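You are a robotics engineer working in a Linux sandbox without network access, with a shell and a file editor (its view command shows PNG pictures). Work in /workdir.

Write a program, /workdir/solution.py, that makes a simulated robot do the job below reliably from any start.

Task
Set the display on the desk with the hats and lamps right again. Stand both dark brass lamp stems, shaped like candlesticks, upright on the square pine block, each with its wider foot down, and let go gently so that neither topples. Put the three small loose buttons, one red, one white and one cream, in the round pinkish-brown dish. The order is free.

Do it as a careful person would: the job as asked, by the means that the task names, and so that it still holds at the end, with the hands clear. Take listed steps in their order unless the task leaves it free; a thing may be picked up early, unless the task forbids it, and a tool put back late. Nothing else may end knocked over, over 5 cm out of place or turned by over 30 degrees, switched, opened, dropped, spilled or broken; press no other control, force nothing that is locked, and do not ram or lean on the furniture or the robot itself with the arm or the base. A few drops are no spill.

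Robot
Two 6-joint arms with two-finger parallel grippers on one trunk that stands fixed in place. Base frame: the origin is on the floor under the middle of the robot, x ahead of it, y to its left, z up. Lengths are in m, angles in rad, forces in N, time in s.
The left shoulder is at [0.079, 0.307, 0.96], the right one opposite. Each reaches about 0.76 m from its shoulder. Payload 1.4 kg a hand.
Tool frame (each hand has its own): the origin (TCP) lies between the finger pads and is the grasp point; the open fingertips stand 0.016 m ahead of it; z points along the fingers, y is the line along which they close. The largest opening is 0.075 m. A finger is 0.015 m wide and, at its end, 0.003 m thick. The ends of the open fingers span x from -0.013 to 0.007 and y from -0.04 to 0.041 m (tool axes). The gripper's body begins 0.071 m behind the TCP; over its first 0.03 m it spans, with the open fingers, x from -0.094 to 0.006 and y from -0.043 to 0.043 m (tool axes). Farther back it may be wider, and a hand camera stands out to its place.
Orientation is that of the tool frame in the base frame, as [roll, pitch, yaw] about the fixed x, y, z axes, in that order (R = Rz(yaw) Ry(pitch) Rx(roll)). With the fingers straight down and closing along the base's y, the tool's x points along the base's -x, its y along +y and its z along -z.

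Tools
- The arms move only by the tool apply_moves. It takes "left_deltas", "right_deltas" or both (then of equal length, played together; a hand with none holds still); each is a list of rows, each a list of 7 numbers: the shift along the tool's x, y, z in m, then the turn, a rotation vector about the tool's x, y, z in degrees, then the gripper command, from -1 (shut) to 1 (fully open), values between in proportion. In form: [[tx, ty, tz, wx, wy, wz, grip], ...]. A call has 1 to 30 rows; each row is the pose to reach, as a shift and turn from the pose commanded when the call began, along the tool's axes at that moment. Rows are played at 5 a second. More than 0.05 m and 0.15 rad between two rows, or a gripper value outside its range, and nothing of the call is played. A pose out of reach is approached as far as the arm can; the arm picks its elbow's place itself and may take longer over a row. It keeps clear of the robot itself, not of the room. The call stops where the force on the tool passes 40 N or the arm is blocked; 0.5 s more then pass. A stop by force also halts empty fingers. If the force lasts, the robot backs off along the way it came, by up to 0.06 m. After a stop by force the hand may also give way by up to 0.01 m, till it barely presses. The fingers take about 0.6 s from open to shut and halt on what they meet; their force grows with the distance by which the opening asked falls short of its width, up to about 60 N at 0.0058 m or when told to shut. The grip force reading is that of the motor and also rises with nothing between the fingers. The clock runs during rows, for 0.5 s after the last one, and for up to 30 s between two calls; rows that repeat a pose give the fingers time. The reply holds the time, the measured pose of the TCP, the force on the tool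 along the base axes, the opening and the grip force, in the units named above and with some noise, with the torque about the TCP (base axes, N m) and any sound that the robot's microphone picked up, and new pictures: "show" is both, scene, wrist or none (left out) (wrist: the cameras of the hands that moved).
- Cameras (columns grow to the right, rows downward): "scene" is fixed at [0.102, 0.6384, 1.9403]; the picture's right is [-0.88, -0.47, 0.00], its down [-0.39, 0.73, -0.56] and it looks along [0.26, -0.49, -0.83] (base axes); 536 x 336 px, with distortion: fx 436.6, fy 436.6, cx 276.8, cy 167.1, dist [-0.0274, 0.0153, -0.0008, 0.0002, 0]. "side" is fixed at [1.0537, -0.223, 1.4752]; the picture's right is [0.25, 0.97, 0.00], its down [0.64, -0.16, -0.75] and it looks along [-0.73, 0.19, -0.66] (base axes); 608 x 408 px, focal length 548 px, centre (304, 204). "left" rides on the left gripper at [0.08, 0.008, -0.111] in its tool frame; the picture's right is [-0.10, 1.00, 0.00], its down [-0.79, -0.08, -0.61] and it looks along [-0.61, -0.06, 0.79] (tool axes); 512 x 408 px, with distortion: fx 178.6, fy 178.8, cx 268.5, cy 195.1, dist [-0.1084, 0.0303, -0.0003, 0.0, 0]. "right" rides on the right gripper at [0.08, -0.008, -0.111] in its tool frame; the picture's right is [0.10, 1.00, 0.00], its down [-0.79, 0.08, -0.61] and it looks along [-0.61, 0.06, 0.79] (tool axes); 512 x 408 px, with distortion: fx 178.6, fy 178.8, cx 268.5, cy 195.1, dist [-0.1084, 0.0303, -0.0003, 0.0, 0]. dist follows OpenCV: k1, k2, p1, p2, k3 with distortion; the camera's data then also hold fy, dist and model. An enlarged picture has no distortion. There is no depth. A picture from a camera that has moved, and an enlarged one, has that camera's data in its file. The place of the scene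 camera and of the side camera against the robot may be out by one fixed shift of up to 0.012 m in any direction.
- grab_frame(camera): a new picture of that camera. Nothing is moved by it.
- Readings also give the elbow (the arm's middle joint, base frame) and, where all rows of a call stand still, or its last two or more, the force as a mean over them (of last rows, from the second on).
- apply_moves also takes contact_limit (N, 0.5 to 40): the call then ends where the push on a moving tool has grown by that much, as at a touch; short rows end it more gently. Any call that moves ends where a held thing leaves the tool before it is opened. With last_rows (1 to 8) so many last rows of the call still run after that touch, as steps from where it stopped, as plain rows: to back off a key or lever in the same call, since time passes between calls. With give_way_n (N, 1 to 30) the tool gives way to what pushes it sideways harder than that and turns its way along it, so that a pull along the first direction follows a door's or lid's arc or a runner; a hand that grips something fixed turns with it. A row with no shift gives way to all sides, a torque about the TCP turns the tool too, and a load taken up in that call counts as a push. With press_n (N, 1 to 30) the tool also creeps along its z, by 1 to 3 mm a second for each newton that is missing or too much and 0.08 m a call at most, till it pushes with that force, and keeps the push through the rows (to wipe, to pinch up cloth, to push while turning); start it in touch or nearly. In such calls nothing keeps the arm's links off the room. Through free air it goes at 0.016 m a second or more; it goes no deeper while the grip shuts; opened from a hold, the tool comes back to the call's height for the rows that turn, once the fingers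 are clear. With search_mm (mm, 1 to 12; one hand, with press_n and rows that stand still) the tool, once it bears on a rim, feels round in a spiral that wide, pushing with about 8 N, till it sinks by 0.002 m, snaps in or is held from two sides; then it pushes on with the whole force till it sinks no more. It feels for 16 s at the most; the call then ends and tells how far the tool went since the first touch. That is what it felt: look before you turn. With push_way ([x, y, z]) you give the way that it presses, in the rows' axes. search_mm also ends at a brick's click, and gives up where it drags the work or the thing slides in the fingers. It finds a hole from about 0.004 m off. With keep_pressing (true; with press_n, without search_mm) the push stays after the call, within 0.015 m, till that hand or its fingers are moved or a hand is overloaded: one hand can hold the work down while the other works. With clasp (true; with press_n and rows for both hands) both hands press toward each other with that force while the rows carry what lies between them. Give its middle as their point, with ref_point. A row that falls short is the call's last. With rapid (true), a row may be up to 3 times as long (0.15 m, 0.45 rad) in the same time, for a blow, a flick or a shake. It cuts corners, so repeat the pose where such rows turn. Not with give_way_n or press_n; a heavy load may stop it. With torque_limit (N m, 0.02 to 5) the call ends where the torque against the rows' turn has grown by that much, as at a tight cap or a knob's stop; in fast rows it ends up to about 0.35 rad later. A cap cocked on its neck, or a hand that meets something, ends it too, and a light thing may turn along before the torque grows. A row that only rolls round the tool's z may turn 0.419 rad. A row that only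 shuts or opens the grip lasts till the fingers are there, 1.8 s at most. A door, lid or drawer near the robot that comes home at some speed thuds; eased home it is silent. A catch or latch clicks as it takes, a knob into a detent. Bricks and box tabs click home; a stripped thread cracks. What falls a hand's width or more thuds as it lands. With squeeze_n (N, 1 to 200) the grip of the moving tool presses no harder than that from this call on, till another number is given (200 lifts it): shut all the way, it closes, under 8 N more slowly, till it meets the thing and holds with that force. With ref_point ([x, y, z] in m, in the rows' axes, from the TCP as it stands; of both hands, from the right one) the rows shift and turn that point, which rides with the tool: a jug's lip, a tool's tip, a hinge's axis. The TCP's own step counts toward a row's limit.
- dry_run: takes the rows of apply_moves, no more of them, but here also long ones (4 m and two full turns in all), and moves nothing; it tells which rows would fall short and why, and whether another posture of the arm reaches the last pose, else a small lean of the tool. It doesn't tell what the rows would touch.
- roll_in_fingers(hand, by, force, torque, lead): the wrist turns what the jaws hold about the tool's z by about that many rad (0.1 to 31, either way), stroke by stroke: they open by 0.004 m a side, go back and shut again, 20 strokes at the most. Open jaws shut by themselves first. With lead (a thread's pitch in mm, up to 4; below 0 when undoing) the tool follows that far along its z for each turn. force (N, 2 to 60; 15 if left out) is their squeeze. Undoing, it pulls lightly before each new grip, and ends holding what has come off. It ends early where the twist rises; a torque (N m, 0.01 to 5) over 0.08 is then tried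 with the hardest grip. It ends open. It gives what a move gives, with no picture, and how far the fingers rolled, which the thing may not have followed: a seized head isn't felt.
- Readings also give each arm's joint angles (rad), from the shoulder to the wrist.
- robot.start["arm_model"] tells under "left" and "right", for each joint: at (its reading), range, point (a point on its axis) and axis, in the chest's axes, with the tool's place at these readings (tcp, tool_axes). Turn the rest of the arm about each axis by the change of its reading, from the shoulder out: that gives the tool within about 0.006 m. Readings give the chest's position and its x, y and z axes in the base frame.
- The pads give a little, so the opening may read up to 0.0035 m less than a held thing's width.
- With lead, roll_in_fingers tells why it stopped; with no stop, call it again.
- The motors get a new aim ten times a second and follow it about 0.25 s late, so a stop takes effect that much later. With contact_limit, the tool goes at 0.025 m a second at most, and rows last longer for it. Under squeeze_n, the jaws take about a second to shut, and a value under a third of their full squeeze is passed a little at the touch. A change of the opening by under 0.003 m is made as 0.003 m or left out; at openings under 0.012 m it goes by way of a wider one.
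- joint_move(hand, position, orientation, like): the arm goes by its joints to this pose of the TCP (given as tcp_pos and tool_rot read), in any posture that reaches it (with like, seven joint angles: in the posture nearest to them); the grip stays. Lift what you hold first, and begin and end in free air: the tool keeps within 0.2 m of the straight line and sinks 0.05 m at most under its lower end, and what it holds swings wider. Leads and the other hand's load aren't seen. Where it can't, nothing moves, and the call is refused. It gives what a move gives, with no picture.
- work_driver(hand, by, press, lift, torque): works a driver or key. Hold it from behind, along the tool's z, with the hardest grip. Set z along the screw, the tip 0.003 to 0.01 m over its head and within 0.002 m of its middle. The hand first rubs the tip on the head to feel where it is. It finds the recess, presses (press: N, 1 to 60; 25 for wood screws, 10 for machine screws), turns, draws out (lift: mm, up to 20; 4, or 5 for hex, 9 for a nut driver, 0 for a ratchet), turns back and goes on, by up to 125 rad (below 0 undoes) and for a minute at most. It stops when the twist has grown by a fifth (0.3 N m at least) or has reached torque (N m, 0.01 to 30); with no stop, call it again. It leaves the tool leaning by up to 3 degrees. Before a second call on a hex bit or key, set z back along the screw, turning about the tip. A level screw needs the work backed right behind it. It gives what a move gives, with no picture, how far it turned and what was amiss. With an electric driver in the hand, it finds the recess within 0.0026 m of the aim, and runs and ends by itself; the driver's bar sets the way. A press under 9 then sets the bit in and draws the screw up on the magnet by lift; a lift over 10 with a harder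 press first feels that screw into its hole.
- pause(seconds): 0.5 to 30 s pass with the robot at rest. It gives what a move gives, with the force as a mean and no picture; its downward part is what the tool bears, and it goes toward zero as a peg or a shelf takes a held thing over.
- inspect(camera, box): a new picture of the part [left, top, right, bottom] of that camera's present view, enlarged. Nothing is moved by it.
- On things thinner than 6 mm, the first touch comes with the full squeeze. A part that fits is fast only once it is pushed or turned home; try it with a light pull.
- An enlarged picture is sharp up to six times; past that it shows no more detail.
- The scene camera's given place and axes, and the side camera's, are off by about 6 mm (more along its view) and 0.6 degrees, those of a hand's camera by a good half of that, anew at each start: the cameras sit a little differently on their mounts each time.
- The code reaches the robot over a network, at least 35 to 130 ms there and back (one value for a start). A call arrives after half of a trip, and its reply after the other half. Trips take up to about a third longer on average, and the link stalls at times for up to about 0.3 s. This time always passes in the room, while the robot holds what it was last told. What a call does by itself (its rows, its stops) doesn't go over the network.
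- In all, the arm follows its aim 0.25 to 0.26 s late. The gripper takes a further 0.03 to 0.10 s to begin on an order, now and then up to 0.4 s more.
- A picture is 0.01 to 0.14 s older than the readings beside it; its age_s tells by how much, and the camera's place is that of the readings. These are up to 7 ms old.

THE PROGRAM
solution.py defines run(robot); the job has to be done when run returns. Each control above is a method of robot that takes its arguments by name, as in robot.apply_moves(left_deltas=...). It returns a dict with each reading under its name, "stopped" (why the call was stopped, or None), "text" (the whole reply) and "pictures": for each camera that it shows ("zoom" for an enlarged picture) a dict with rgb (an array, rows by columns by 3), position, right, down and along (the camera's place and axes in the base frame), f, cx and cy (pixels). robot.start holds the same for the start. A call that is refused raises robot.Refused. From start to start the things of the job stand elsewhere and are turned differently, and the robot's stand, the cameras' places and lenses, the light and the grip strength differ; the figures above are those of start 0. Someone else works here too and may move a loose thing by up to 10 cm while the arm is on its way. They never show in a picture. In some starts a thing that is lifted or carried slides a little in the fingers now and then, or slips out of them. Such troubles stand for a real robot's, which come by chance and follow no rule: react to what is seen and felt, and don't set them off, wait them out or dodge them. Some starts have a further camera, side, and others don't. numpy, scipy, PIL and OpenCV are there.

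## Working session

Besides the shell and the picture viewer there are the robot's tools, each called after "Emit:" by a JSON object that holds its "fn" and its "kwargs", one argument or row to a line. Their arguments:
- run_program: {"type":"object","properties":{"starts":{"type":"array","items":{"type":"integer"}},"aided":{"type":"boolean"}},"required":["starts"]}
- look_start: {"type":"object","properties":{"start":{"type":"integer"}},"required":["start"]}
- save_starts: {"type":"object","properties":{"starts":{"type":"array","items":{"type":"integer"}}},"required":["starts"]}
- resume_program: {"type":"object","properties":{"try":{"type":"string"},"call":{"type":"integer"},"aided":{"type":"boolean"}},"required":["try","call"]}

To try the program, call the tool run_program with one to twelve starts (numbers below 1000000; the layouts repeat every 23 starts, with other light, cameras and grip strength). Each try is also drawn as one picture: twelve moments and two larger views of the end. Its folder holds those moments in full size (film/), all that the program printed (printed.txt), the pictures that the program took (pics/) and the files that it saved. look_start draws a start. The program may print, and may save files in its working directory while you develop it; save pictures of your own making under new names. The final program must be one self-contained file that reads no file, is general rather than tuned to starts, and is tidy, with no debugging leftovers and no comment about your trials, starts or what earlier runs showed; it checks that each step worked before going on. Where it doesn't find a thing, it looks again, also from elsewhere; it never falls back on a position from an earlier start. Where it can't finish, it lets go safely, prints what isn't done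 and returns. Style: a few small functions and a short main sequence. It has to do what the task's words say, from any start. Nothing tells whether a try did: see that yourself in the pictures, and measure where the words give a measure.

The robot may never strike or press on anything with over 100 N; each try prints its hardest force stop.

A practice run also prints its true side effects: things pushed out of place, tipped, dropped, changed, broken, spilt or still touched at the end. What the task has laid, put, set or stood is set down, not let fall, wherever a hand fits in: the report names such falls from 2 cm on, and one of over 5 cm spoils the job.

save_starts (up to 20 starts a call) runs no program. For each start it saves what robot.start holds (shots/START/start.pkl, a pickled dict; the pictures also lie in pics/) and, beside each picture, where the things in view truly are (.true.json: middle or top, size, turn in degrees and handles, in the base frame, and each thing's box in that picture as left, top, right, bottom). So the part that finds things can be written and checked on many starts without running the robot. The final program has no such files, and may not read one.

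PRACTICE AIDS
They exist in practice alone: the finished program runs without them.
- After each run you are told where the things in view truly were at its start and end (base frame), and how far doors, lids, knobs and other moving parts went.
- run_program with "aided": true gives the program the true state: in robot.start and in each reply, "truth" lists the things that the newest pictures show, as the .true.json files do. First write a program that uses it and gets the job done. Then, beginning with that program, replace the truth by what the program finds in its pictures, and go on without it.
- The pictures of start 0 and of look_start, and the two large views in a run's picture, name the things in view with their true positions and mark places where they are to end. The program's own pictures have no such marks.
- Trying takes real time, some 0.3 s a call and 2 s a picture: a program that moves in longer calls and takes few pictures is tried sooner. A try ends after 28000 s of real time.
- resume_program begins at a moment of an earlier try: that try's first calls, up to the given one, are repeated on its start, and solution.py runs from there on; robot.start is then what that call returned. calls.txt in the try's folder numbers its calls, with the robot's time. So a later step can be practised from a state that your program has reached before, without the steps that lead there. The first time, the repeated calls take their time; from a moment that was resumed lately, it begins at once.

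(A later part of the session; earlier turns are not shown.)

```bash
cd /workdir && ls && wc -l src/*.py && cat build.sh && cat src/a_arm.py src/b_cal.py
```

```text
an1.py
an2.py
ba.pkl
ba.py
build.sh
cache
dev.py
devlib.py
dishtrack.py
lay.py
log.txt
manh.py
mont.py
o1.txt
o2.txt
off.py
pics
pics.py
probe.py
research.pkl
rp.py
runs
shots
solution.py
src
src_v1
start0
t1.py
t10.py
t11.py
t12.py
t13.py
t14.py
t15.py
t16.py
t17.py
t18.py
t19.py
t2.py
t20.py
t3.py
t4.py
t5.py
t6.py
t7.py
t8.py
t9.py
truepose.py
  260 src/a_arm.py
   39 src/b_cal.py
  175 src/c_see.py
   39 src/d_map.py
  135 src/e_plan.py
  198 src/f_job.py
  846 total
cat src/*.py > solution.py; [ "$1" = final ] || cat dev.py $1 >> solution.py; python -c "import solution"
"""Stand both lamp stems on the pine block and put the three buttons in the dish."""
import contextlib
import functools
import itertools
from dataclasses import dataclass

import cv2
import numpy as np
from scipy import ndimage
from scipy.optimize import least_squares
from scipy.signal import fftconvolve
from scipy.spatial import ConvexHull, KDTree
from scipy.spatial.transform import Rotation

DESK = 0.76
UP = np.array([0.0, 0.0, 1.0])
OPEN = 0.075
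# Likely sizes of an arm's errors: joint offsets, joint sags, base shift and turn, camera shift and turn.
ERROR_SIZES = np.repeat([0.05, 0.02, 0.007, 0.01, 0.003, 0.005], [7, 7, 3, 3, 3, 3])


# ---------------------------------------------------------------- geometry

def pose(position=(0, 0, 0), turn=(0, 0, 0)):
    """A 4x4 pose from a position and a rotation matrix or vector."""
    out = np.eye(4)
    out[:3, :3] = turn if np.ndim(turn) == 2 else cv2.Rodrigues(np.array(turn, float))[0]
    out[:3, 3] = position
    return out


def placed(frames, points):
    """Points as carried by a pose, or by each of many poses."""
    return np.insert(points, 3, 1, axis=-1) @ frames[..., :3, :].swapaxes(-1, -2)


def unit(vectors):
    return vectors / (np.linalg.norm(vectors, axis=-1, keepdims=True) + 1e-12)


def gap(start, end):
    """The shift and the rotation vector from one pose to another, in base axes."""
    turn = Rotation.from_matrix(end[..., :3, :3] @ start[..., :3, :3].swapaxes(-1, -2))
    return end[..., :3, 3] - start[..., :3, 3], turn.as_rotvec()


def distance(start, end):
    return np.linalg.norm(end[..., :3, 3] - start[..., :3, 3], axis=-1)


def spins(step):
    """Turns about the vertical, all the way round in steps of so many degrees."""
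    return np.array([pose(turn=angle * UP) for angle in np.radians(np.arange(0, 360, step))])


def hand_pose(position, heading, tilt, roll=0):
    """Fingers down, then swung forward by tilt toward heading (degrees)."""
    turn = Rotation.from_euler("ZYZ", [heading, 180 - tilt, roll], degrees=True)
    return pose(position, turn.as_matrix())


def hand_parts(opening):
    """Corners of the hand's convex parts in the tool frame: fingers, body, barrel, camera."""
    def box(*spans):
        return np.array(list(itertools.product(*spans)))
    finger = np.vstack([box((-0.01, 0.007), (0, 0.004), [0.016]),
                        box((-0.09, 0.007), (0, 0.026), (-0.058, -0.075))]) + [0, opening / 2, 0]
    return [finger, finger * [1, -1, 1], box((-0.094, 0.007), (-0.045, 0.045), (-0.071, -0.095)),
            box((-0.076, -0.014), (-0.03, 0.03), (-0.09, -0.17)),
            box((-0.014, 0.1), (-0.018, 0.018), (-0.108, -0.135))]


def skin(pieces, step=0.004):
    """Points spread over the corners, edges and faces of convex pieces."""
    weights = sorted(((a, b, 24 - a - b) for a in range(25) for b in range(25 - a)), key=np.count_nonzero)
    faces = np.vstack([piece[ConvexHull(piece).simplices] for piece in pieces])
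    points = np.einsum("wc,fcx->wfx", weights, faces).reshape(-1, 3) / 24
    return points[np.unique(np.round(points / step), axis=0, return_index=True)[1]]


@functools.cache
def hand_skin(opening):
    return skin(hand_parts(opening), 0.012)


# ---------------------------------------------------------------- arms and cameras

class Setback(Exception):
    """A step did not go as planned."""


class Arm:
    """One arm. Its joint angles are as read; its poses are true ones, by the calibration."""

    def __init__(self, robot, side):
        self.robot, self.side, self.reply = robot, side, robot.start
        model = robot.start["arm_model"][side]
        chest = pose(robot.start["chest position"], np.transpose(robot.start["chest axes"]))
        self.axes = unit(np.array(model["axis"]) @ chest[:3, :3].T)
        self.pivots = placed(chest, model["point"])
        self.twists = np.zeros((7, 4, 4))
        self.twists[:, :3, :3] = np.cross(np.eye(3), self.axes[:, None])
        self.twists[:, :3, 3] = np.cross(self.pivots, self.axes)
        self.rest = np.array(model["at"])
        self.home = chest @ pose(model["tcp"], Rotation.from_matrix(model["tool_axes"]).inv().as_matrix())
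        self.limits = np.transpose(model["range"]) + np.outer([0.06, -0.06], self.axes.any(axis=1))
        self.set_errors(np.zeros(len(ERROR_SIZES)))
        self.opening = OPEN
        self.load = None  # the thing in the fingers; its frame is then relative to the tool

    def set_errors(self, errors):
        self.errors = errors
        self.offsets, self.sags = errors[:7], errors[7:14]
        self.base, self.mount = (pose(*part) for part in errors[14:].reshape(2, 2, 3))

    @property
    def joints(self):
        return np.array(self.reply[f"{self.side}_joint angles"])

    @property
    def width(self):
        return self.reply[f"{self.side}_grip_width"]

    @property
    def tool(self):
        return self.posture(self.joints)[0]

    def chain(self, joints, base=np.eye(4)):
        """The tool's pose and each joint's axis and pivot, for a faultless arm."""
        angles = (joints - self.rest)[..., None, None]
        steps = np.eye(4) + np.sin(angles) * self.twists + (1 - np.cos(angles)) * (self.twists @ self.twists)
        links = np.stack([*itertools.accumulate(steps.swapaxes(0, -3), np.matmul, initial=base)][1:], axis=-3)
        axes, pivots = ((links[..., :3, :3] * own[:, None]).sum(axis=-1) for own in (self.axes, self.pivots))
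        return links[..., -1, :, :] @ self.home, axes, pivots + links[..., :3, 3]

    def posture(self, joints):
        """The same for this arm, with its offsets and its sag under the hand's weight."""
        tool, axes, pivots = self.chain(joints)
        levers = np.cross(axes, placed(tool, [[-0.044, 0, -0.12]]) - pivots)[..., 2]
        return self.chain(joints + self.offsets - self.sags * levers, self.base)

    def links(self, joints):
        """Points along the middle of the upper arm, the forearm and the wrist."""
        pivots = self.posture(joints)[2]
        return np.linspace(pivots[..., [1, 3, 4], :], pivots[..., [3, 4, 6], :], 9)

    def body(self, opening=None):
        """Points on the hand and its load, in the tool frame."""
        hand = hand_skin(round(opening or self.width, 3))
        return np.vstack([hand, self.load.points]) if self.load else hand

    def solve(self, targets, joints):
        """Joint angles for the poses, starting from the given ones, and which poses they reach."""
        for _ in range(25):
            tool, axes, pivots = self.posture(joints)
            miss = np.hstack(gap(tool, targets))
            rates = np.concatenate([np.cross(axes, tool[..., None, :3, 3] - pivots), axes], axis=-1)
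            step = rates @ np.linalg.solve(rates.swapaxes(-1, -2) @ rates + 1e-3 * np.eye(6), miss[..., None])
            joints = np.clip(joints + step[..., 0].clip(-0.4, 0.4), *self.limits)
        return joints, np.abs(miss).max(axis=-1) < 5e-4

    def play(self, rows, openings=(), **options):
        openings = np.append(openings, [self.opening] * (len(rows) - len(openings)))
        options[f"{self.side}_deltas"] = np.column_stack([rows, (2 * openings / OPEN - 1).clip(-1, 1)]).tolist()
        try:
            self.reply = self.robot.apply_moves(**options)
        except self.robot.Refused as refusal:
            raise Setback(refusal) from refusal
        if self.reply["stopped"]:
            raise Setback(self.reply["stopped"])

    def follow(self, path, **options):
        """Move through a list of joint angles, five a second."""
        for part in np.array_split(path, 1 + len(path) // 29):
            aims = np.linalg.inv(self.chain(self.joints)[0]) @ self.chain(np.vstack([part, part[-1]]))[0]
            shifts, turns = gap(np.eye(4), aims)
            self.play(np.hstack([shifts, np.degrees(turns)]), **options)
            if distance(self.tool, self.posture(part[-1])[0]) > 0.04:
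                raise Setback(f"the {self.side} hand falls short")

    def path(self, stops, pace=0.02):
        """Joint angles from here through the stops, so close that the hand moves by pace at most."""
        path = [self.joints]
        for stop in stops:
            tools = self.chain(np.linspace(path[-1], stop, 7))[0]
            shift, turn = np.linalg.norm(gap(tools[:-1], tools[1:]), axis=2).max(axis=1)
            path += list(np.linspace(path[-1], stop, 2 + int(6 * max(shift, 0.25 * turn) / pace))[1:])
        return np.array(path[1:])

    def reach(self, target, tolerance=0.002):
        """Ease up to a pose nearby, making up for what the soft joints fall short by."""
        goal, misses = self.solve(target[None], self.joints)[0][0], [np.inf, np.inf]
        while tolerance < (miss := distance(self.tool, self.posture(goal)[0])) < 0.8 * misses[-2]:
            misses.append(miss)
            share = 0.7 if miss > 0.012 else 1
            self.follow(self.path([self.joints + share * (goal - self.joints)], pace=0.012))
        if miss > tolerance + 0.006:
            raise Setback(f"the {self.side} hand is held up")

    def grip(self, opening, rows=1, **options):
        """Open or shut the fingers, over so many rows."""
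        steps, self.opening = np.linspace(self.width, opening, rows + 1)[1:], opening
        self.play(np.zeros((rows + 2, 6)), steps, **options)

    def look(self, points=None):
        """A picture from the hand: the whole view, or enlarged to these points in the room."""
        if points is None:
            return View(self, self.robot.grab_frame(camera=self.side)["pictures"][self.side])
        whole = View(self, self.robot.start["pictures"][self.side])
        spots = whole.pixels(placed(self.correction(self.joints) @ self.home @ np.linalg.inv(self.tool), points))
        size = np.array(whole.rgb.shape[1::-1])
        half = size * np.clip(0.8 * (np.ptp(spots, axis=0) / size).max(), 0.1, 0.35)
        middle = np.clip((spots.min(axis=0) + spots.max(axis=0)) / 2, half, size - half)
        box = [int(edge) for edge in (*(middle - half), *(middle + half))]
        return View(self, self.robot.inspect(camera=self.side, box=box)["pictures"]["zoom"])

    def correction(self, joints):
        """What turns a pose read at these joint angles into the true one."""
        return self.posture(joints)[0] @ np.linalg.inv(self.chain(joints)[0])


class View:
    """A hand camera's picture, with the lens and the posture it was taken in."""

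    def __init__(self, arm, picture):
        self.arm, self.joints, self.rgb = arm, arm.joints, picture["rgb"]
        self.given = pose(picture["position"], np.transpose([picture[k] for k in ("right", "down", "along")]))
        self.lens = np.array([[picture["f"], 0, picture["cx"] - 0.5],
                              [0, picture.get("fy", picture["f"]), picture["cy"] - 0.5], [0, 0, 1]])
        self.distortion = np.array(picture.get("dist", np.zeros(5)), float)
        self.locate()
        self.free = np.ones(self.rgb.shape[:2], np.uint8)
        for part in hand_parts(arm.width)[:-1]:
            self.hide(placed(arm.tool, part))
        self.free = cv2.erode(self.free, None, iterations=int(picture["f"] / 50))

    def locate(self):
        self.camera = self.arm.correction(self.joints) @ self.given @ self.arm.mount

    def hide(self, points):
        cv2.fillConvexPoly(self.free, cv2.convexHull(self.pixels(points).astype(np.int32)), 0)

    def pixels(self, points):
        local = placed(np.linalg.inv(self.camera), points)
        flat = local[..., :2] / np.maximum(local[..., 2:], np.linalg.norm(local[..., :2], axis=-1, keepdims=True) / 3)
        square = (flat ** 2).sum(axis=-1, keepdims=True)
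        k1, k2, p1, p2, _ = self.distortion
        flat = flat * (1 + k1 * square + k2 * square ** 2 + 2 * flat @ [[p2], [p1]]) + square * [p2, p1]
        return flat * np.diag(self.lens)[:2] + self.lens[:2, 2]

    def rays(self, pixels):
        flat = cv2.undistortPointsIter(np.reshape(pixels, (-1, 1, 2)).astype(float), self.lens,
                                       self.distortion, None, None, (cv2.TERM_CRITERIA_COUNT, 40, 0))
        return unit(np.insert(flat[:, 0], 2, 1, axis=1))

    def colours(self, points):
        """The colours seen at a 2-D array of points, and where these are in plain view."""
        spots = self.pixels(points).astype(np.float32)
        return (cv2.remap(self.rgb.astype(np.float32), spots, None, cv2.INTER_LINEAR, None, cv2.BORDER_REPLICATE),
                cv2.remap(self.free, spots, None, cv2.INTER_NEAREST) > 0)


def landmarks(view):
    grey = np.sqrt(cv2.cvtColor(view.rgb, cv2.COLOR_RGB2GRAY) * 255.0).astype(np.uint8)
    finder = cv2.SIFT_create(contrastThreshold=0.02, enable_precise_upscale=True)
    spots, looks = finder.detectAndCompute(grey, view.free)
    return view.rays([spot.pt for spot in spots]), np.sqrt(looks / looks.sum(axis=1, keepdims=True))


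def calibrate(arms, views):
    """Fit the joints' and camera mounts' errors so that rays to the same landmark meet."""
    marks, pairs = [landmarks(view) for view in views], []
    for i, j in itertools.combinations(range(len(views)), 2):
        found = [(i, j, marks[i][0][best.queryIdx], marks[j][0][best.trainIdx])
                 for best, second in cv2.BFMatcher().knnMatch(marks[i][1], marks[j][1], k=2)
                 if best.distance < 0.7 * second.distance]
        if len(found) >= 10 and np.linalg.norm(gap(views[i].camera, views[j].camera)[0]) > 0.03:
            pairs += found
    first, second, first_ray, second_ray = (np.array(column) for column in zip(*pairs))
    spread = np.tile(ERROR_SIZES, len(arms))

    def misses(errors, tolerance):
        for arm, own in zip(arms, np.split(errors * spread, len(arms))):
            arm.set_errors(own)
        for view in views:
            view.locate()
        cameras = np.array([view.camera for view in views])
        one = np.einsum("nij,nj->ni", cameras[first, :3, :3], first_ray)
        other = np.einsum("nij,nj->ni", cameras[second, :3, :3], second_ray)
        base = unit(cameras[second, :3, 3] - cameras[first, :3, 3])
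        normals = np.cross(base, [one, other])
        miss = (normals[0] * other).sum(axis=1) / np.sqrt((normals ** 2).sum(axis=(0, 2))) / tolerance
        return np.concatenate([np.sign(miss) * np.sqrt(np.log1p(miss ** 2)), errors])

    errors = np.zeros(len(spread))
    for tolerance in (0.03, 0.008, 0.003):
        fit = least_squares(misses, errors, args=(tolerance,), max_nfev=12, ftol=1e-5)
        errors = fit.x
    return np.mean(np.abs(misses(errors, 0.003)) < 1), len(first)
```

```bash
cd /workdir && cat src/c_see.py src/d_map.py
```

```text
# ---------------------------------------------------------------- finding things

def lathe(*profile):
    """The convex pieces of a round thing, from (height, radius) pairs."""
    angles = np.linspace(0, 2 * np.pi, 32, endpoint=False)
    rings = [np.column_stack([r * np.cos(angles), r * np.sin(angles), 0 * angles + z]) for z, r in profile]
    return [np.vstack(pair) for pair in zip(rings, rings[1:])]


SHAPES = {
    "button": lathe((0.0007, 0.0108), (0.0043, 0.0108)),
    "dish": lathe((0, 0.025), (0.0235, 0.0495)),
    "block": [np.array(list(itertools.product((-0.0645, 0.0645), (-0.0645, 0.0645), (0.001, 0.034))))],
    "stem": lathe((0, 0.0215), (0.006, 0.0215), (0.014, 0.009), (0.052, 0.0078), (0.071, 0.015),
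                  (0.09, 0.008), (0.131, 0.0093), (0.14, 0.0168), (0.145, 0.001)),
}


def tones(colours):
    """Brightness, redness and yellowness on a logarithmic scale."""
    return np.log(colours + 12) @ np.float32([[1 / 3, 3, 0], [1 / 3, -3, 2], [1 / 3, 0, -2]])


def outline(view, kind, frame):
    """Points on a thing's outline (its own frame) and their outward directions in the picture."""
    covered, points, normals = np.zeros_like(view.free), [], []
    for piece in SHAPES[kind]:
        flat = view.pixels(placed(frame, piece))
        order = cv2.convexHull(flat.astype(np.float32), returnPoints=False).ravel()
        cv2.fillConvexPoly(covered, (16 * flat[order]).astype(np.int32), 1, shift=4)
        order = np.append(order, order[0])
        sides = np.diff(flat[order], axis=0)
        run = np.append(0, np.cumsum(np.linalg.norm(sides, axis=1)))
        stops = np.arange(0, run[-1], np.clip(run[-1] / 100, 1.5, 8))
        points.append(np.transpose([np.interp(stops, run, column) for column in piece[order].T]))
        normals.append(unit(sides @ [[0, -1], [1, 0]])[np.searchsorted(run[:-1], stops, "right") - 1])
    points, normals = np.vstack(points), np.vstack(normals)
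    outside = view.pixels(placed(frame, points)) + 1.8 * normals
    seen = ndimage.map_coordinates(view.free & ~covered, outside.T[::-1], order=0) > 0
    return points[seen], normals[seen]


def edges(view, kind, frame, reach):
    """For each outline point: how far off (m) the nearest edge lies, its strength, and
    how the point moves toward it with a shift and turn of the thing."""
    points, normals = outline(view, kind, frame)
    if len(points) < 8:
        return np.zeros((0, 8))
    points = placed(frame, points)
    spots = view.pixels(points)
    slope = ((view.pixels(points[:, None] + 1e-4 * np.eye(3)) - spots[:, None]) * normals[:, None]).sum(2) * 1e4
    scale = np.linalg.norm(slope, axis=1, keepdims=True)
    steps = np.arange(-20, 21) * np.maximum(reach / 8, 0.5 / scale)
    across = (spots[:, None] + (steps * scale)[..., None] * normals[:, None]).astype(np.float32)
    profile = tones(cv2.remap(view.rgb.astype(np.float32), across, None, cv2.INTER_LINEAR, None, cv2.BORDER_REPLICATE))
    change = np.linalg.norm(ndimage.gaussian_filter(profile, (1, 1, 0), order=(0, 1, 0)), axis=2)
    change *= cv2.remap(view.free, across, None, cv2.INTER_NEAREST)
    peaks = change * (change == ndimage.maximum_filter1d(change, 3))
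    merit = peaks ** 2 / (peaks ** 2 + 0.04 ** 2) * np.exp(-0.5 * (steps / np.maximum(reach, 1 / scale)) ** 2)
    offsets = np.take_along_axis(steps, (merit * np.sqrt(peaks)).argmax(axis=1)[:, None], 1)
    return np.column_stack([offsets, merit.max(axis=1), slope / scale, np.cross(points - frame[:3, 3], slope / scale)])


def fitted(views, kind, frame, slack=(0.01, 0.01, 0.004, 0, 0, 0), reach=0.005):
    """The pose near frame in which the thing's outline lies on edges, and the share that does."""
    slack = np.array(slack)
    for width in np.geomspace(reach, 0.001, 6):
        rows = np.vstack([edges(view, kind, frame, width) for view in views])
        if len(rows) < 20:
            return frame, 0.0
        offsets, merit, slopes, change = rows[:, 0], rows[:, 1], rows[:, 2:] * slack, np.zeros(6)
        for _ in range(4):
            weighted = slopes.T * merit * 30 / len(rows) / (width ** 2 + 4 * (offsets - slopes @ change) ** 2)
            change = np.linalg.solve(weighted @ slopes + np.eye(6), weighted @ offsets)
        shift, turn = np.split(change * slack, 2)
        frame = pose(frame[:3, 3] + shift, pose(turn=turn)[:3, :3] @ frame[:3, :3])
    return frame, merit.mean()


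def edge_field(image, floor):
    """Edges as complex numbers: their size saturates at 1, their angle is twice the edge's."""
    along_x, along_y = np.gradient(np.atleast_3d(cv2.GaussianBlur(image, (0, 0), 0.7)), axis=(0, 1))
    field = ((along_x + 1j * along_y) ** 2).sum(axis=2)
    return field / (np.abs(field) + floor ** 2)


def level_grid(height, step):
    x, y = np.meshgrid(np.arange(0.24, 0.86, step), np.arange(-0.62, 0.46, step), indexing="ij")
    return np.stack([x, y, np.full_like(x, height)], axis=-1)


def guesses(views, kind, rests, count):
    """The poses, of those given at x = y = 0, whose outline from above best matches the edges."""
    corners = placed(rests[0], np.vstack(SHAPES[kind]))
    widths = np.hypot(*corners.T[:2])
    grid = level_grid(corners[widths > widths.max() - 1e-4, 2].max(), 0.002)
    field, seen_by = 0, 0.1 * len(views)
    for view in views:
        colours, seen = view.colours(grid)
        seen &= unit(view.camera[:3, 3] - grid)[..., 2] > 0.35
        field, seen_by = field + seen * edge_field(tones(colours), 0.06), seen_by + seen
    scores = []
    for rest in rests:
        shape = np.zeros((111, 111), np.float32)
        for piece in SHAPES[kind]:
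            cells = (placed(rest, piece)[:, 1::-1] / 0.002 + 55) * 16
            cv2.fillConvexPoly(shape, cv2.convexHull(cells.astype(np.int32)), 1, shift=4)
        pattern = edge_field(shape, 1).conj()[::-1, ::-1]
        scores.append(fftconvolve(field / seen_by, pattern / np.abs(pattern).sum(), "same").real)
    best, turn = np.max(scores, axis=0), np.argmax(scores, axis=0)
    peaks = sorted(zip(*np.nonzero(best == ndimage.maximum_filter(best, 11))), key=lambda cell: -best[cell])
    return [pose(grid[cell] * [1, 1, 0]) @ rests[turn[cell]] for cell in peaks[:count]]


def tint(views, kind, frame):
    """The thing's median brightness, redness and yellowness."""
    inner = np.vstack([0.6 * piece + 0.4 * piece.mean(axis=0) for piece in SHAPES[kind]])
    colours = [seen[0][seen[1]] for seen in (view.colours(placed(frame, inner)[None]) for view in views)]
    return np.median(tones(np.vstack(colours)), axis=0)


@dataclass(eq=False)
class Thing:
    kind: str
    frame: np.ndarray
    merit: float = 0.0

    @property
    def points(self):
        return placed(self.frame, SKINS[self.kind])


SKINS = {kind: skin(pieces) for kind, pieces in SHAPES.items()}
SKINS["dish"] = SKINS["dish"][np.hypot(*SKINS["dish"].T[:2]) > 0.047]  # hollow: only its rim is in the way
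COUNTS = {"block": 1, "dish": 1, "stem": 2, "button": 3}


def has_its_colour(views, thing):
    bright, red, yellow = tint(views, thing.kind, thing.frame)
    return thing.kind != "button" or red > 2 or (bright > 4.5 and red < 0.5)


def find(views, kind, height=DESK, lying=False):
    """The things of a kind that rest at about this height, the surest first."""
    rests, sway = [np.eye(4)], (0, 0, 0)
    if kind == "block":
        rests, sway = spins(3)[:30], (0, 0, 0.05)
    if lying:
        rests, sway = spins(5) @ pose([-0.07, 0, 0.0215], [0, 1.607, 0]), (0.1, 0.1, 0.1)
    found = [Thing(kind, *fitted(views, kind, guess, (0.01, 0.01, 0.01, *sway)))
             for guess in guesses(views, kind, pose(height * UP) @ rests, COUNTS[kind] + 3)]
    return surest([thing for thing in found if thing.merit > 0.5 and has_its_colour(views, thing)])


def surest(things):
    """The things by falling merit, without those that lie where a surer one does."""
    kept = []
    for thing in sorted(things, key=lambda thing: -thing.merit):
        if all(np.linalg.norm((thing.points - other.points).mean(axis=0)) > 0.015 for other in kept):
            kept.append(thing)
    return kept


def level(arms, views, things):
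    """Lift and tilt the arms' common frame so that these things stand at the desk's height."""
    feet = np.array([thing.frame[:3, 3] for thing in things])
    middle = feet.mean(axis=0)
    moments = (feet - middle).T @ (feet - middle)
    slope = np.linalg.solve(moments[:2, :2] + 0.005 * np.eye(2), moments[:2, 2])
    for arm in arms:
        arm.base = pose([*middle[:2], DESK], [-slope[1], slope[0], 0]) @ pose(-middle) @ arm.base
    for view in views:
        view.locate()


def depth_maps(views):
    """A camera pose and a depth picture (0 where unknown) for each good stereo pair."""
    matcher = cv2.StereoSGBM_create(0, 160, 5, 300, 2400, disp12MaxDiff=1, uniquenessRatio=8,
                                    speckleWindowSize=100, speckleRange=2, mode=cv2.STEREO_SGBM_MODE_HH)
    columns, rows = np.meshgrid(np.arange(620), np.arange(400))
    rays = np.dstack([columns, rows, np.ones(rows.shape)]) @ np.linalg.inv(STEREO_LENS).T
    for pair in itertools.permutations(views, 2):
        origin, base = pair[0].camera[:3, 3], gap(pair[0].camera, pair[1].camera)[0]
        down = np.cross(unit([0.55, -0.1, DESK + 0.1] - origin), unit(base))
        if 0.04 < np.linalg.norm(base) < 0.18 and np.linalg.norm(down) > 0.7:
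            axes = unit(np.array([base, down, np.cross(base, down)]))
            (one, seen), (other, also) = (view.colours(view.camera[:3, 3] + rays @ axes) for view in pair)
            shift = matcher.compute(*(np.sqrt(255 * image).astype(np.uint8) for image in (one, other))) / 16
            seen &= (shift > 1) & np.take_along_axis(also, (columns - 1 - shift).astype(int).clip(0), 1)
            yield pose(origin, axes.T), np.float32(seen * STEREO_LENS[0, 0] * np.linalg.norm(base) / shift.clip(1))


STEREO_LENS = np.array([[200, 0, 360], [0, 200, 200], [0, 0, 1]])


def fixtures(views, things, cell=0.006):
    """Points, apart from these things, that many depth pictures find filled and few see through."""
    for view, thing in itertools.product(views, things):
        if thing.kind == "stem":
            view.hide(thing.points)
    grid = np.stack(np.mgrid[0.2:0.86:cell, -0.62:0.46:cell, DESK + 0.02:1.22:cell], axis=-1)
    flat, filled, free = np.float32(grid.reshape(len(grid), -1, 3)), 0, 0
    for camera, depths in depth_maps(views):
        local = cv2.transform(flat, STEREO_LENS @ np.linalg.inv(camera)[:3])
        seen = cv2.remap(depths, local[..., :2] / local[..., 2:].clip(1e-3), None, cv2.INTER_NEAREST)
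        beyond = np.where(seen > 0, seen - local[..., 2], -1)
        filled, free = filled + (np.abs(beyond + 0.012) < 0.012), free + (beyond > 0)
    share = ndimage.gaussian_filter((filled / (filled + free + 4)).reshape(grid.shape[:3]), 0.7)
    solid = share > 0.35
    solid[solid] = KDTree(np.vstack([thing.points for thing in things])).query(grid[solid])[0] > 0.018
    lumps = ndimage.label(solid)[0]
    return grid[solid & (np.bincount(lumps.ravel())[lumps] > 150)]
```

```bash
cd /workdir && cat src/e_plan.py src/f_job.py dev.py
```

```text
# ---------------------------------------------------------------- the desk and ways over it

# Where the right hand looks from (the left one mirrored): x, y, z, heading, tilt, roll.
LOOKOUTS = [(0.33, -0.22, 1.04, 0, 15, 0), (0.40, -0.20, 1.03, -10, 15, 0), (0.42, -0.12, 1.00, -40, 12, 0),
            (0.36, -0.12, 1.12, 20, 30, 0), (0.42, -0.03, 0.98, 10, 15, 0), (0.40, 0.04, 1.03, -10, 38, 0),
            (0.42, -0.02, 0.99, 35, 70, 0), (0.33, -0.08, 0.99, 70, 25, 0), (0.42, -0.15, 1.02, -5, 55, -30),
            (0.30, -0.15, 1.02, 20, 20, 30)]
BACK, LIFT = pose([0, 0, -0.08]), pose([0, 0, 0.04])
DETOURS = (np.random.default_rng(0).normal([-0.3, 0, 0.7], 0.7, (600, 3)).T * np.linspace(0, 0.15, 600)).T


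HOSTS = {"stem": "block", "button": "dish"}


class Desk:
    """What is known of the desk: the things of the job, and all else as obstacles."""

    def __init__(self, robot):
        self.arms = [Arm(robot, side) for side in ("right", "left")]
        self.things, self.fixtures, self.buttons_in, self.grips_tried = [], np.zeros((0, 3)), 0, []

    def all(self, kind):
        return [thing for thing in self.things if thing.kind == kind]

    def host(self, kind):
        for host in self.all(HOSTS[kind]):
            return host
        raise Setback(f"the {HOSTS[kind]} is not to be seen")

    def is_home(self, thing):
        for host in self.all(HOSTS[thing.kind]):
            local = np.linalg.inv(host.frame) @ thing.frame
            if thing.kind == "button":
                return np.linalg.norm(local[:2, 3]) < 0.035
            return (np.abs(local[:3, 3] - 0.035 * UP) < [0.042, 0.042, 0.01]).all() and local[2, 2] > 0.985
        return False

    def survey(self, lookouts):
        """Pictures of the desk from many sides; a hand that holds something stays where it is."""
        views = []
        for arm in self.arms:
            if not arm.load:
                self.travel(arm, arm.rest)
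            views.append(arm.look())
        for arm, mirror in zip(self.arms, (1, -1)):
            for number, (x, y, z, heading, tilt, roll) in enumerate([] if arm.load else lookouts):
                lookout = hand_pose([x, mirror * y, z], mirror * heading, tilt, mirror * roll)
                joints = arm.solve(np.array([lookout, LIFT @ lookout]), arm.rest)[0]
                for clear in joints[self.room(arm, joints, self.obstacles(arm)) > 0.035][:1]:
                    self.travel(arm, clear)
                    views.append(arm.look())
                    if number % 3 == 1:
                        views.append(arm.look(placed(arm.tool, [[0.13, -0.13, 0.2], [-0.16, 0.13, 0.2]])))
            if not arm.load:
                self.travel(arm, arm.rest)
        return views

    def explore(self):
        """Calibrate the arms, find the things and map what stands round them."""
        views = self.survey(LOOKOUTS)
        calibrate(self.arms, views)
        for kinds in (["block"], ["block", "stem", "button"]):
            level(self.arms, views, [thing for kind in kinds for thing in find(views, kind)[:COUNTS[kind]]])
        self.take_stock(views)
        self.fixtures = fixtures(views, self.things)

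    def take_stock(self, views):
        """Note where the things are now. One that is hidden is taken to be where it was last seen."""
        for kind, count in COUNTS.items():
            count -= sum(arm.load.kind == kind for arm in self.arms if arm.load)
            count -= self.buttons_in * (kind == "button")
            found = []
            for lying, rise in itertools.product([False] + [True] * (kind == "stem"), (0, 0.035, 0.015)):
                if len(found) < count:
                    found = surest(found + [thing for thing in find(views, kind, DESK + rise, lying)
                                            if kind != "button" or not self.is_home(thing)])
            hidden = [Thing(kind, old.frame) for old in self.all(kind)
                      if all(distance(old.frame, new.frame) > 0.02 for new in found)]
            self.things = [thing for thing in self.things if thing.kind != kind] + (found + hidden)[:count]

    def obstacles(self, arm, *spared):
        other, = (other for other in self.arms if other is not arm)
        middles = np.vstack([*other.links(other.joints), placed(other.tool, other.body()[::10])])
        return KDTree(np.vstack([self.fixtures, *(middles + 0.05 * way for way in (*np.eye(3), *-np.eye(3))),
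                                 *(thing.points for thing in self.things if thing not in spared)]))

    def room(self, arm, joints, obstacles, opening=None, close=False):
        """For each posture, the least distance from the arm and its load to an obstacle.
        For close work it counts the more the nearer a part is to the fingertips."""
        body = arm.body(opening)
        points = placed(arm.posture(joints)[0], body)
        free = obstacles.query(points, distance_upper_bound=0.05)[0]
        reach = np.linalg.norm(body - [0, 0, 0.016], axis=1)
        if close:
            free = np.minimum(free * (1 + 2 * np.exp(-reach / 0.04)),
                              np.where(body[:, 2] < -0.04, points[..., 2] - DESK + 0.005, 1))
        else:
            free = np.minimum(free, points[..., 2] - DESK - 0.005)
        forearm = obstacles.query(arm.links(joints))[0].min(axis=(0, 2)) - 0.045
        return np.minimum(free.min(axis=1), forearm).clip(0, 0.05)

    def travel(self, arm, goal):
        """Go to a posture by the smallest detour that keeps clear of everything."""
        if np.abs(goal - arm.joints).max() < 0.05:
            return
        obstacles, ends = self.obstacles(arm), np.array([arm.joints, goal])
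        at_ends = 0.85 * self.room(arm, ends, obstacles)
        seeds = np.tile(np.linspace(*ends, 7)[[1, 5]], (len(DETOURS) // 2, 1))
        stops = arm.solve(np.array([*map(pose, DETOURS)]) @ arm.posture(seeds)[0], seeds)[0]
        best, safest = None, 0.5
        for pair in stops.reshape(-1, 2, 7):
            path = arm.path([*pair, goal])
            away = distance(arm.posture(path)[0][:, None], arm.posture(ends)[0])
            needed = (at_ends + 0.15 * away).min(axis=1).clip(0, 0.03)
            safety = ((self.room(arm, path, obstacles) + 0.003) / (needed + 0.003)).min()
            if safety > safest:
                best, safest = path, safety
            if safety >= 1:
                break
        if best is None:
            raise Setback("no clear way")
        arm.follow(best)

    def rate(self, arm, targets, opening, *spared):
        """How well the arm can get at, back off from and rise from each pose: 1 at best."""
        obstacles, joints, rating = self.obstacles(arm, *spared), arm.rest, np.ones(len(targets))
        for stage in (targets, LIFT @ targets, targets @ (BACK + np.eye(4)) / 2, targets @ BACK, LIFT @ targets @ BACK):
            joints, reached = arm.solve(stage, joints)
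            rating *= reached
            if rating.any():
                room = self.room(arm, joints[rating > 0], obstacles, opening, close=True)
                rating[rating > 0] = np.minimum(rating[rating > 0], 1 - np.exp((0.006 - room) / 0.01))
        return rating.clip(0)


# ---------------------------------------------------------------- the job

OPENINGS = {"stem": 0.068, "button": 0.038}
WIDTHS = {"stem": (0.014, 0.042), "button": (0.016, 0.025)}


def holds(thing):
    """Poses of the hand on a thing, each to be spun round its axis, and how much each is liked."""
    if thing.kind == "button":
        return [(pose(turn=[lean, 0, 0]) @ hand_pose([0, 0, 0], 0, tilt) @ pose([0.001 - tilt / 7000, 0, -0.016]),
                 1 - (tilt / 90) ** 2) for tilt in range(-40, 50, 10) for lean in (0, -0.08, 0.08)]
    if thing.frame[2, 2] > 0.9:
        return [(hand_pose([0, 0, 0.14], 0, tilt) @ pose([0.045, 0, 0.04]), 1 - abs(tilt - 50) / 150)
                for tilt in (20, 35, 50, 60, 70)]
    return [(hand_pose([0, 0, 0.071], 0, tilt) @ pose([0, 0, -0.003]), 1) for tilt in (75, -60, -75, -90)]


def spots(desk, kind):
    """Poses in which a thing of this kind may be let go, and how much each is liked."""
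    host = desk.host(kind).frame
    if kind == "stem":
        frames = np.vstack(host @ spins(90)[:, None] @ pose([0.026, 0.026, 0.035]) @ spins(10))
        return frames, 1 + 2 * (frames[:, 0, 3] - frames[:, 0, 3].max())
    tips = [pose([0, 0, 0.008 * abs(tip)], [0, tip, 0]) for tip in (-0.7, -0.35, 0, 0.35)]
    frames = np.vstack(host @ spins(120)[desk.buttons_in] @ pose([0.013, 0, 0.01]) @ spins(10)[:, None] @ tips)
    return frames, frames[:, 2, 2] ** 0.5


def comfort(arm, targets):
    """Near 1 where the arm reaches straight ahead and the fingers close level and across it."""
    ahead, closing = unit((targets[:, :3, 3] - arm.pivots[0]) * [1, 1, 0]), targets[:, :3, 1]
    return 0.6 + 0.3 * ahead[:, 0] + 0.1 * np.cross(ahead, closing)[:, 2] - 1.5 * np.abs(closing[:, 2])


def best_put(desk, arm, load):
    """The rating of the best hand pose in which to let go of a load, and that pose."""
    frames, liking = spots(desk, load.kind)
    targets = frames @ np.linalg.inv(load.frame)
    rating = desk.rate(arm, targets, OPENINGS[load.kind], *desk.all("block")) * liking * comfort(arm, targets)
    return rating.max(), targets[rating.argmax()]


def best_take(desk, thing):
    """The arm and hand pose that are best for taking a thing and for putting it in its place."""
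    options = []
    for arm, (hold, liking) in itertools.product(desk.arms, holds(thing)):
        targets = thing.frame @ spins(5) @ hold
        rating = desk.rate(arm, targets, OPENINGS[thing.kind], thing) * liking * comfort(arm, targets)
        for tried in desk.grips_tried:
            rating[(distance(targets, tried) < 0.02) & (np.linalg.norm(gap(targets, tried)[1], axis=1) < 0.4)] *= 0.8
        if thing.kind == "stem" and rating.any():
            rating *= best_put(desk, arm, Thing("stem", np.linalg.inv(hold)))[0]
        options.append((rating.max(), arm, targets[rating.argmax()]))
    rating, arm, target = max(options, key=lambda option: option[0])
    if rating < 0.05:
        raise Setback(f"there is no room to take the {thing.kind}")
    return arm, target


def sight(arm, thing):
    """Look at a thing closely and note where it is; returns how that differs from before."""
    frame, merit = fitted([arm.look(thing.points)], thing.kind, thing.frame, (0.004, 0.004, 0, 0, 0, 0))
    if merit < 0.5:
        raise Setback(f"the {thing.kind} is not where it was")
    shift, thing.frame = frame @ np.linalg.inv(thing.frame), frame
    return shift


def sight_load(arm):
    """Look at the held stem and note how it sits in the fingers; returns it as it is in the room."""
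    stem = Thing("stem", arm.tool @ arm.load.frame)
    view, slack = arm.look(stem.points), (0.004, 0.004, 0.004, 0.05, 0.05, 0.05)
    frame, merit = max((fitted([view], "stem", pose(-slide * UP) @ stem.frame, slack) for slide in (0, 0.012, 0.024)),
                       key=lambda fit: fit[1])
    if merit > 0.45 and np.abs(placed(frame, SKINS["stem"]) - stem.points).max() > 0.01:
        stem.frame, arm.load.frame = frame, np.linalg.inv(arm.tool) @ frame
    return stem


def feel_load(arm):
    least, most = WIDTHS[arm.load.kind]
    if not least < arm.width < most:
        raise Setback(f"the {arm.load.kind} is not in the fingers")


def touch_down(arm, rows=6):
    """Sink to a light touch; with a load a little backward, as the relieved wrist swings forward."""
    way = unit(np.array([bool(arm.load), 0, 0]) * -arm.tool[2, 0] - arm.tool[2, :3])
    arm.play(np.zeros((rows, 6)), press_n=2, push_way=way.tolist())


def take(desk, thing):
    """Pick a thing up; returns the arm that holds it."""
    desk.host(thing.kind)
    arm, target = best_take(desk, thing)
    for other in desk.arms:
        if other is not arm:
            desk.travel(other, other.rest)
    arm.grip(OPENINGS[thing.kind])
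    desk.grips_tried.append(target)
    desk.travel(arm, arm.solve((LIFT @ target @ BACK)[None], arm.rest)[0][0])
    target = sight(arm, thing) @ target
    arm.reach(target @ pose([0, 0, -0.025]), 0.003)
    target = sight(arm, thing) @ target
    if thing.kind == "button":
        arm.reach(pose(0.005 * UP) @ target)
        touch_down(arm)
    else:
        arm.reach(target)
    arm.grip(0, squeeze_n=40)
    arm.load = Thing(thing.kind, np.linalg.inv(target) @ thing.frame)
    feel_load(arm)
    desk.things.remove(thing)
    arm.reach(LIFT @ target, 0.008)
    feel_load(arm)
    return arm


def put(desk, arm):
    """Carry what the arm holds to its place, set it down and back off."""
    kind = arm.load.kind
    rating, target = best_put(desk, arm, arm.load)
    if rating < 0.05:
        raise Setback(f"there is no room to put the {kind} down")
    desk.travel(arm, arm.solve((LIFT @ target)[None], arm.rest)[0][0])
    spot = sight(arm, desk.host(kind)) @ target @ arm.load.frame
    if kind == "stem":
        sight_load(arm)
        arm.reach(pose(0.006 * UP) @ spot @ np.linalg.inv(arm.load.frame), 0.003)
        touch_down(arm)
        thing = sight_load(arm)
    else:
        arm.reach(spot @ np.linalg.inv(arm.load.frame))
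        thing = Thing(kind, arm.tool @ arm.load.frame)
    sight(arm, desk.host(kind))
    feel_load(arm)
    if not desk.is_home(thing):
        raise Setback(f"the {kind} did not come down in its place")
    release(desk, arm)
    if kind == "stem":
        thing.frame, thing.merit = pose([*thing.frame[:2, 3], spot[2, 3]]), 1
        desk.things.append(thing)
        sight(arm, thing)
    else:
        desk.buttons_in += 1
        arm.look(desk.host(kind).points)


def release(desk, arm):
    """Open the fingers slowly and draw them back."""
    arm.grip(OPENINGS[arm.load.kind], rows=6)
    arm.load = None
    arm.reach(arm.tool @ BACK, 0.012)


def recover(desk):
    """After a setback, open a hand that has lost its load and bring the hands into free air."""
    for arm in desk.arms:
        with contextlib.suppress(Setback):
            if arm.load and not WIDTHS[arm.load.kind][0] < arm.width < WIDTHS[arm.load.kind][1]:
                arm.look()
                release(desk, arm)
            elif desk.room(arm, arm.joints[None], desk.obstacles(arm)) < 0.015:
                arm.reach(LIFT @ arm.tool if arm.load else arm.tool @ BACK, 0.012)


def strays(desk):
    """The things that are seen out of place: stems first, and those nearest their place first."""
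    return [thing for kind in HOSTS for host in desk.all(HOSTS[kind])
            for thing in sorted(desk.all(kind), key=lambda thing: distance(thing.frame, host.frame))
            if thing.merit and not desk.is_home(thing)]


def undone(desk):
    stems = sum(bool(stem.merit and desk.is_home(stem)) for stem in desk.all("stem"))
    return [f"only {done} of {count} {what}" for done, count, what in
            ((stems, 2, "stems stand on the block"), (desk.buttons_in, 3, "buttons are in the dish")) if done < count]


def run(robot):
    desk = Desk(robot)
    desk.explore()
    for attempt in range(6):
        try:
            for arm in desk.arms:
                if arm.load:
                    put(desk, arm)
            for thing in strays(desk):
                put(desk, take(desk, thing))
        except Setback as setback:
            print(f"Looking again: {setback}")
            recover(desk)
        desk.take_stock(desk.survey(LOOKOUTS[attempt % 2::2]))
        if not undone(desk):
            return
    print("Not done:", "; ".join(undone(desk)))


# ================= development wrapper
import pickle, sys, time, traceback
np.set_printoptions(precision=1, suppress=True, linewidth=220)
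_log = open('log.txt', 'w'); _calls = []; _desk = []; _snaps = []
def note(*a): print(*a, file=_log, flush=True)
def _ht(T):
    y=T[:3,1];h=np.arctan2(-y[0],y[1]);f=np.array([np.cos(h),np.sin(h),0])
    return f"h{np.degrees(h):.0f} t{np.degrees(np.arctan2(T[:3,2]@f,-T[2,2])):.1f} l{np.degrees(y[2]):.1f}"
class Rec:
    def __init__(s, r): s.r = r; s.start = r.start; s.Refused = r.Refused
    def __getattr__(s, name):
        def call(**k):
            rep = getattr(s.r, name)(**k); _calls.append((name, k, rep))
            st = [f.name for f in traceback.extract_stack()[:-1] if f.name not in ('play','follow','w','run','<module>')][-2:]
            if name == 'dry_run' or 'survey' in [f.name for f in traceback.extract_stack()] and not rep['stopped']: return rep
            side = k.get('camera') or k.get('hand') or ('left' if 'left_deltas' in k else 'right')
            arm = [a for a in _desk[0].arms if a.side == side][0]
            if name == 'apply_moves':
                T = arm.posture(np.array(rep[side + '_joint angles']))[0]
                note(len(_calls), f"{rep['clock']:.0f}s", '/'.join(st), side[0], len(k[side + '_deltas']), T[:3, 3] * 1000, _ht(T), f"w{rep[side+'_grip_width']*1000:.1f} g{rep[side+'_grip_force']:.0f}", np.round(rep[side + '_contact_force']).astype(int), rep['stopped'] or '')
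            elif rep.get('truth'):
                c = [t for t in rep['truth'] if 'stem' in t['name'] or 'button' in t['name']]
                if c:
                    t = min(c, key=lambda t: np.linalg.norm(t['centre'] - arm.tool[:3, 3])); note(len(_calls), '     true', t['name'][-10:], np.array(t['centre']) * 1000, 'tilt', t['tilt'])
            return rep
        return call
def _wrap(name, show, owner=None):
    f = getattr(owner, name) if owner else globals()[name]
    def w(*a, **k):
        t = time.time(); out = f(*a, **k); msg = show(a, out)
        if msg is not None: note('  ', name, msg, f'({time.time()-t:.0f}s)')
        return out
    setattr(owner, name, w) if owner else globals().__setitem__(name, w)
def _snap(d):
    _snaps.append(dict(n=len(_calls), fixtures=d.fixtures, things=[(t.kind, t.frame) for t in d.things], arms=[(a.errors, a.base) for a in d.arms]))
_wrap('__init__', lambda a, o: _desk.append(a[0]), Desk)
_wrap('calibrate', lambda a, o: o)
_wrap('take_stock', lambda a, o: _snap(a[0]) or '; '.join(f"{t.kind} {t.frame[:3,3]*1000} up{t.frame[2,2]:.2f} m{t.merit:.2f}" for t in a[0].things), Desk)
_wrap('best_take', lambda a, o: _snap(a[0]) or f"{a[1].kind} {o[0].side} {o[1][:3,3]*1000} {_ht(o[1])} rate {a[0].rate(o[0], o[1][None], OPENINGS[a[1].kind], a[1])[0]:.2f}")
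_wrap('fitted', lambda a, o: f"{a[1]} shift {(o[0]-a[2])[:3,3]*1000} turn {np.degrees(gap(a[2],o[0])[1])} m{o[1]:.2f}" if len(a[0]) < 3 else None)
_wrap('reach', lambda a, o: f"miss {gap(a[1],a[0].tool)[0]*1000} {np.degrees(gap(a[1],a[0].tool)[1])}", Arm)
_run = run
def run(robot):
    t = time.time()
    try: _run(Rec(robot))
    except Exception: print(traceback.format_exc()[-700:])
    _snap(_desk[0]); note('real', time.time() - t)
    pickle.dump((robot.start, _calls, _snaps), open('log.pkl', 'wb'))
```

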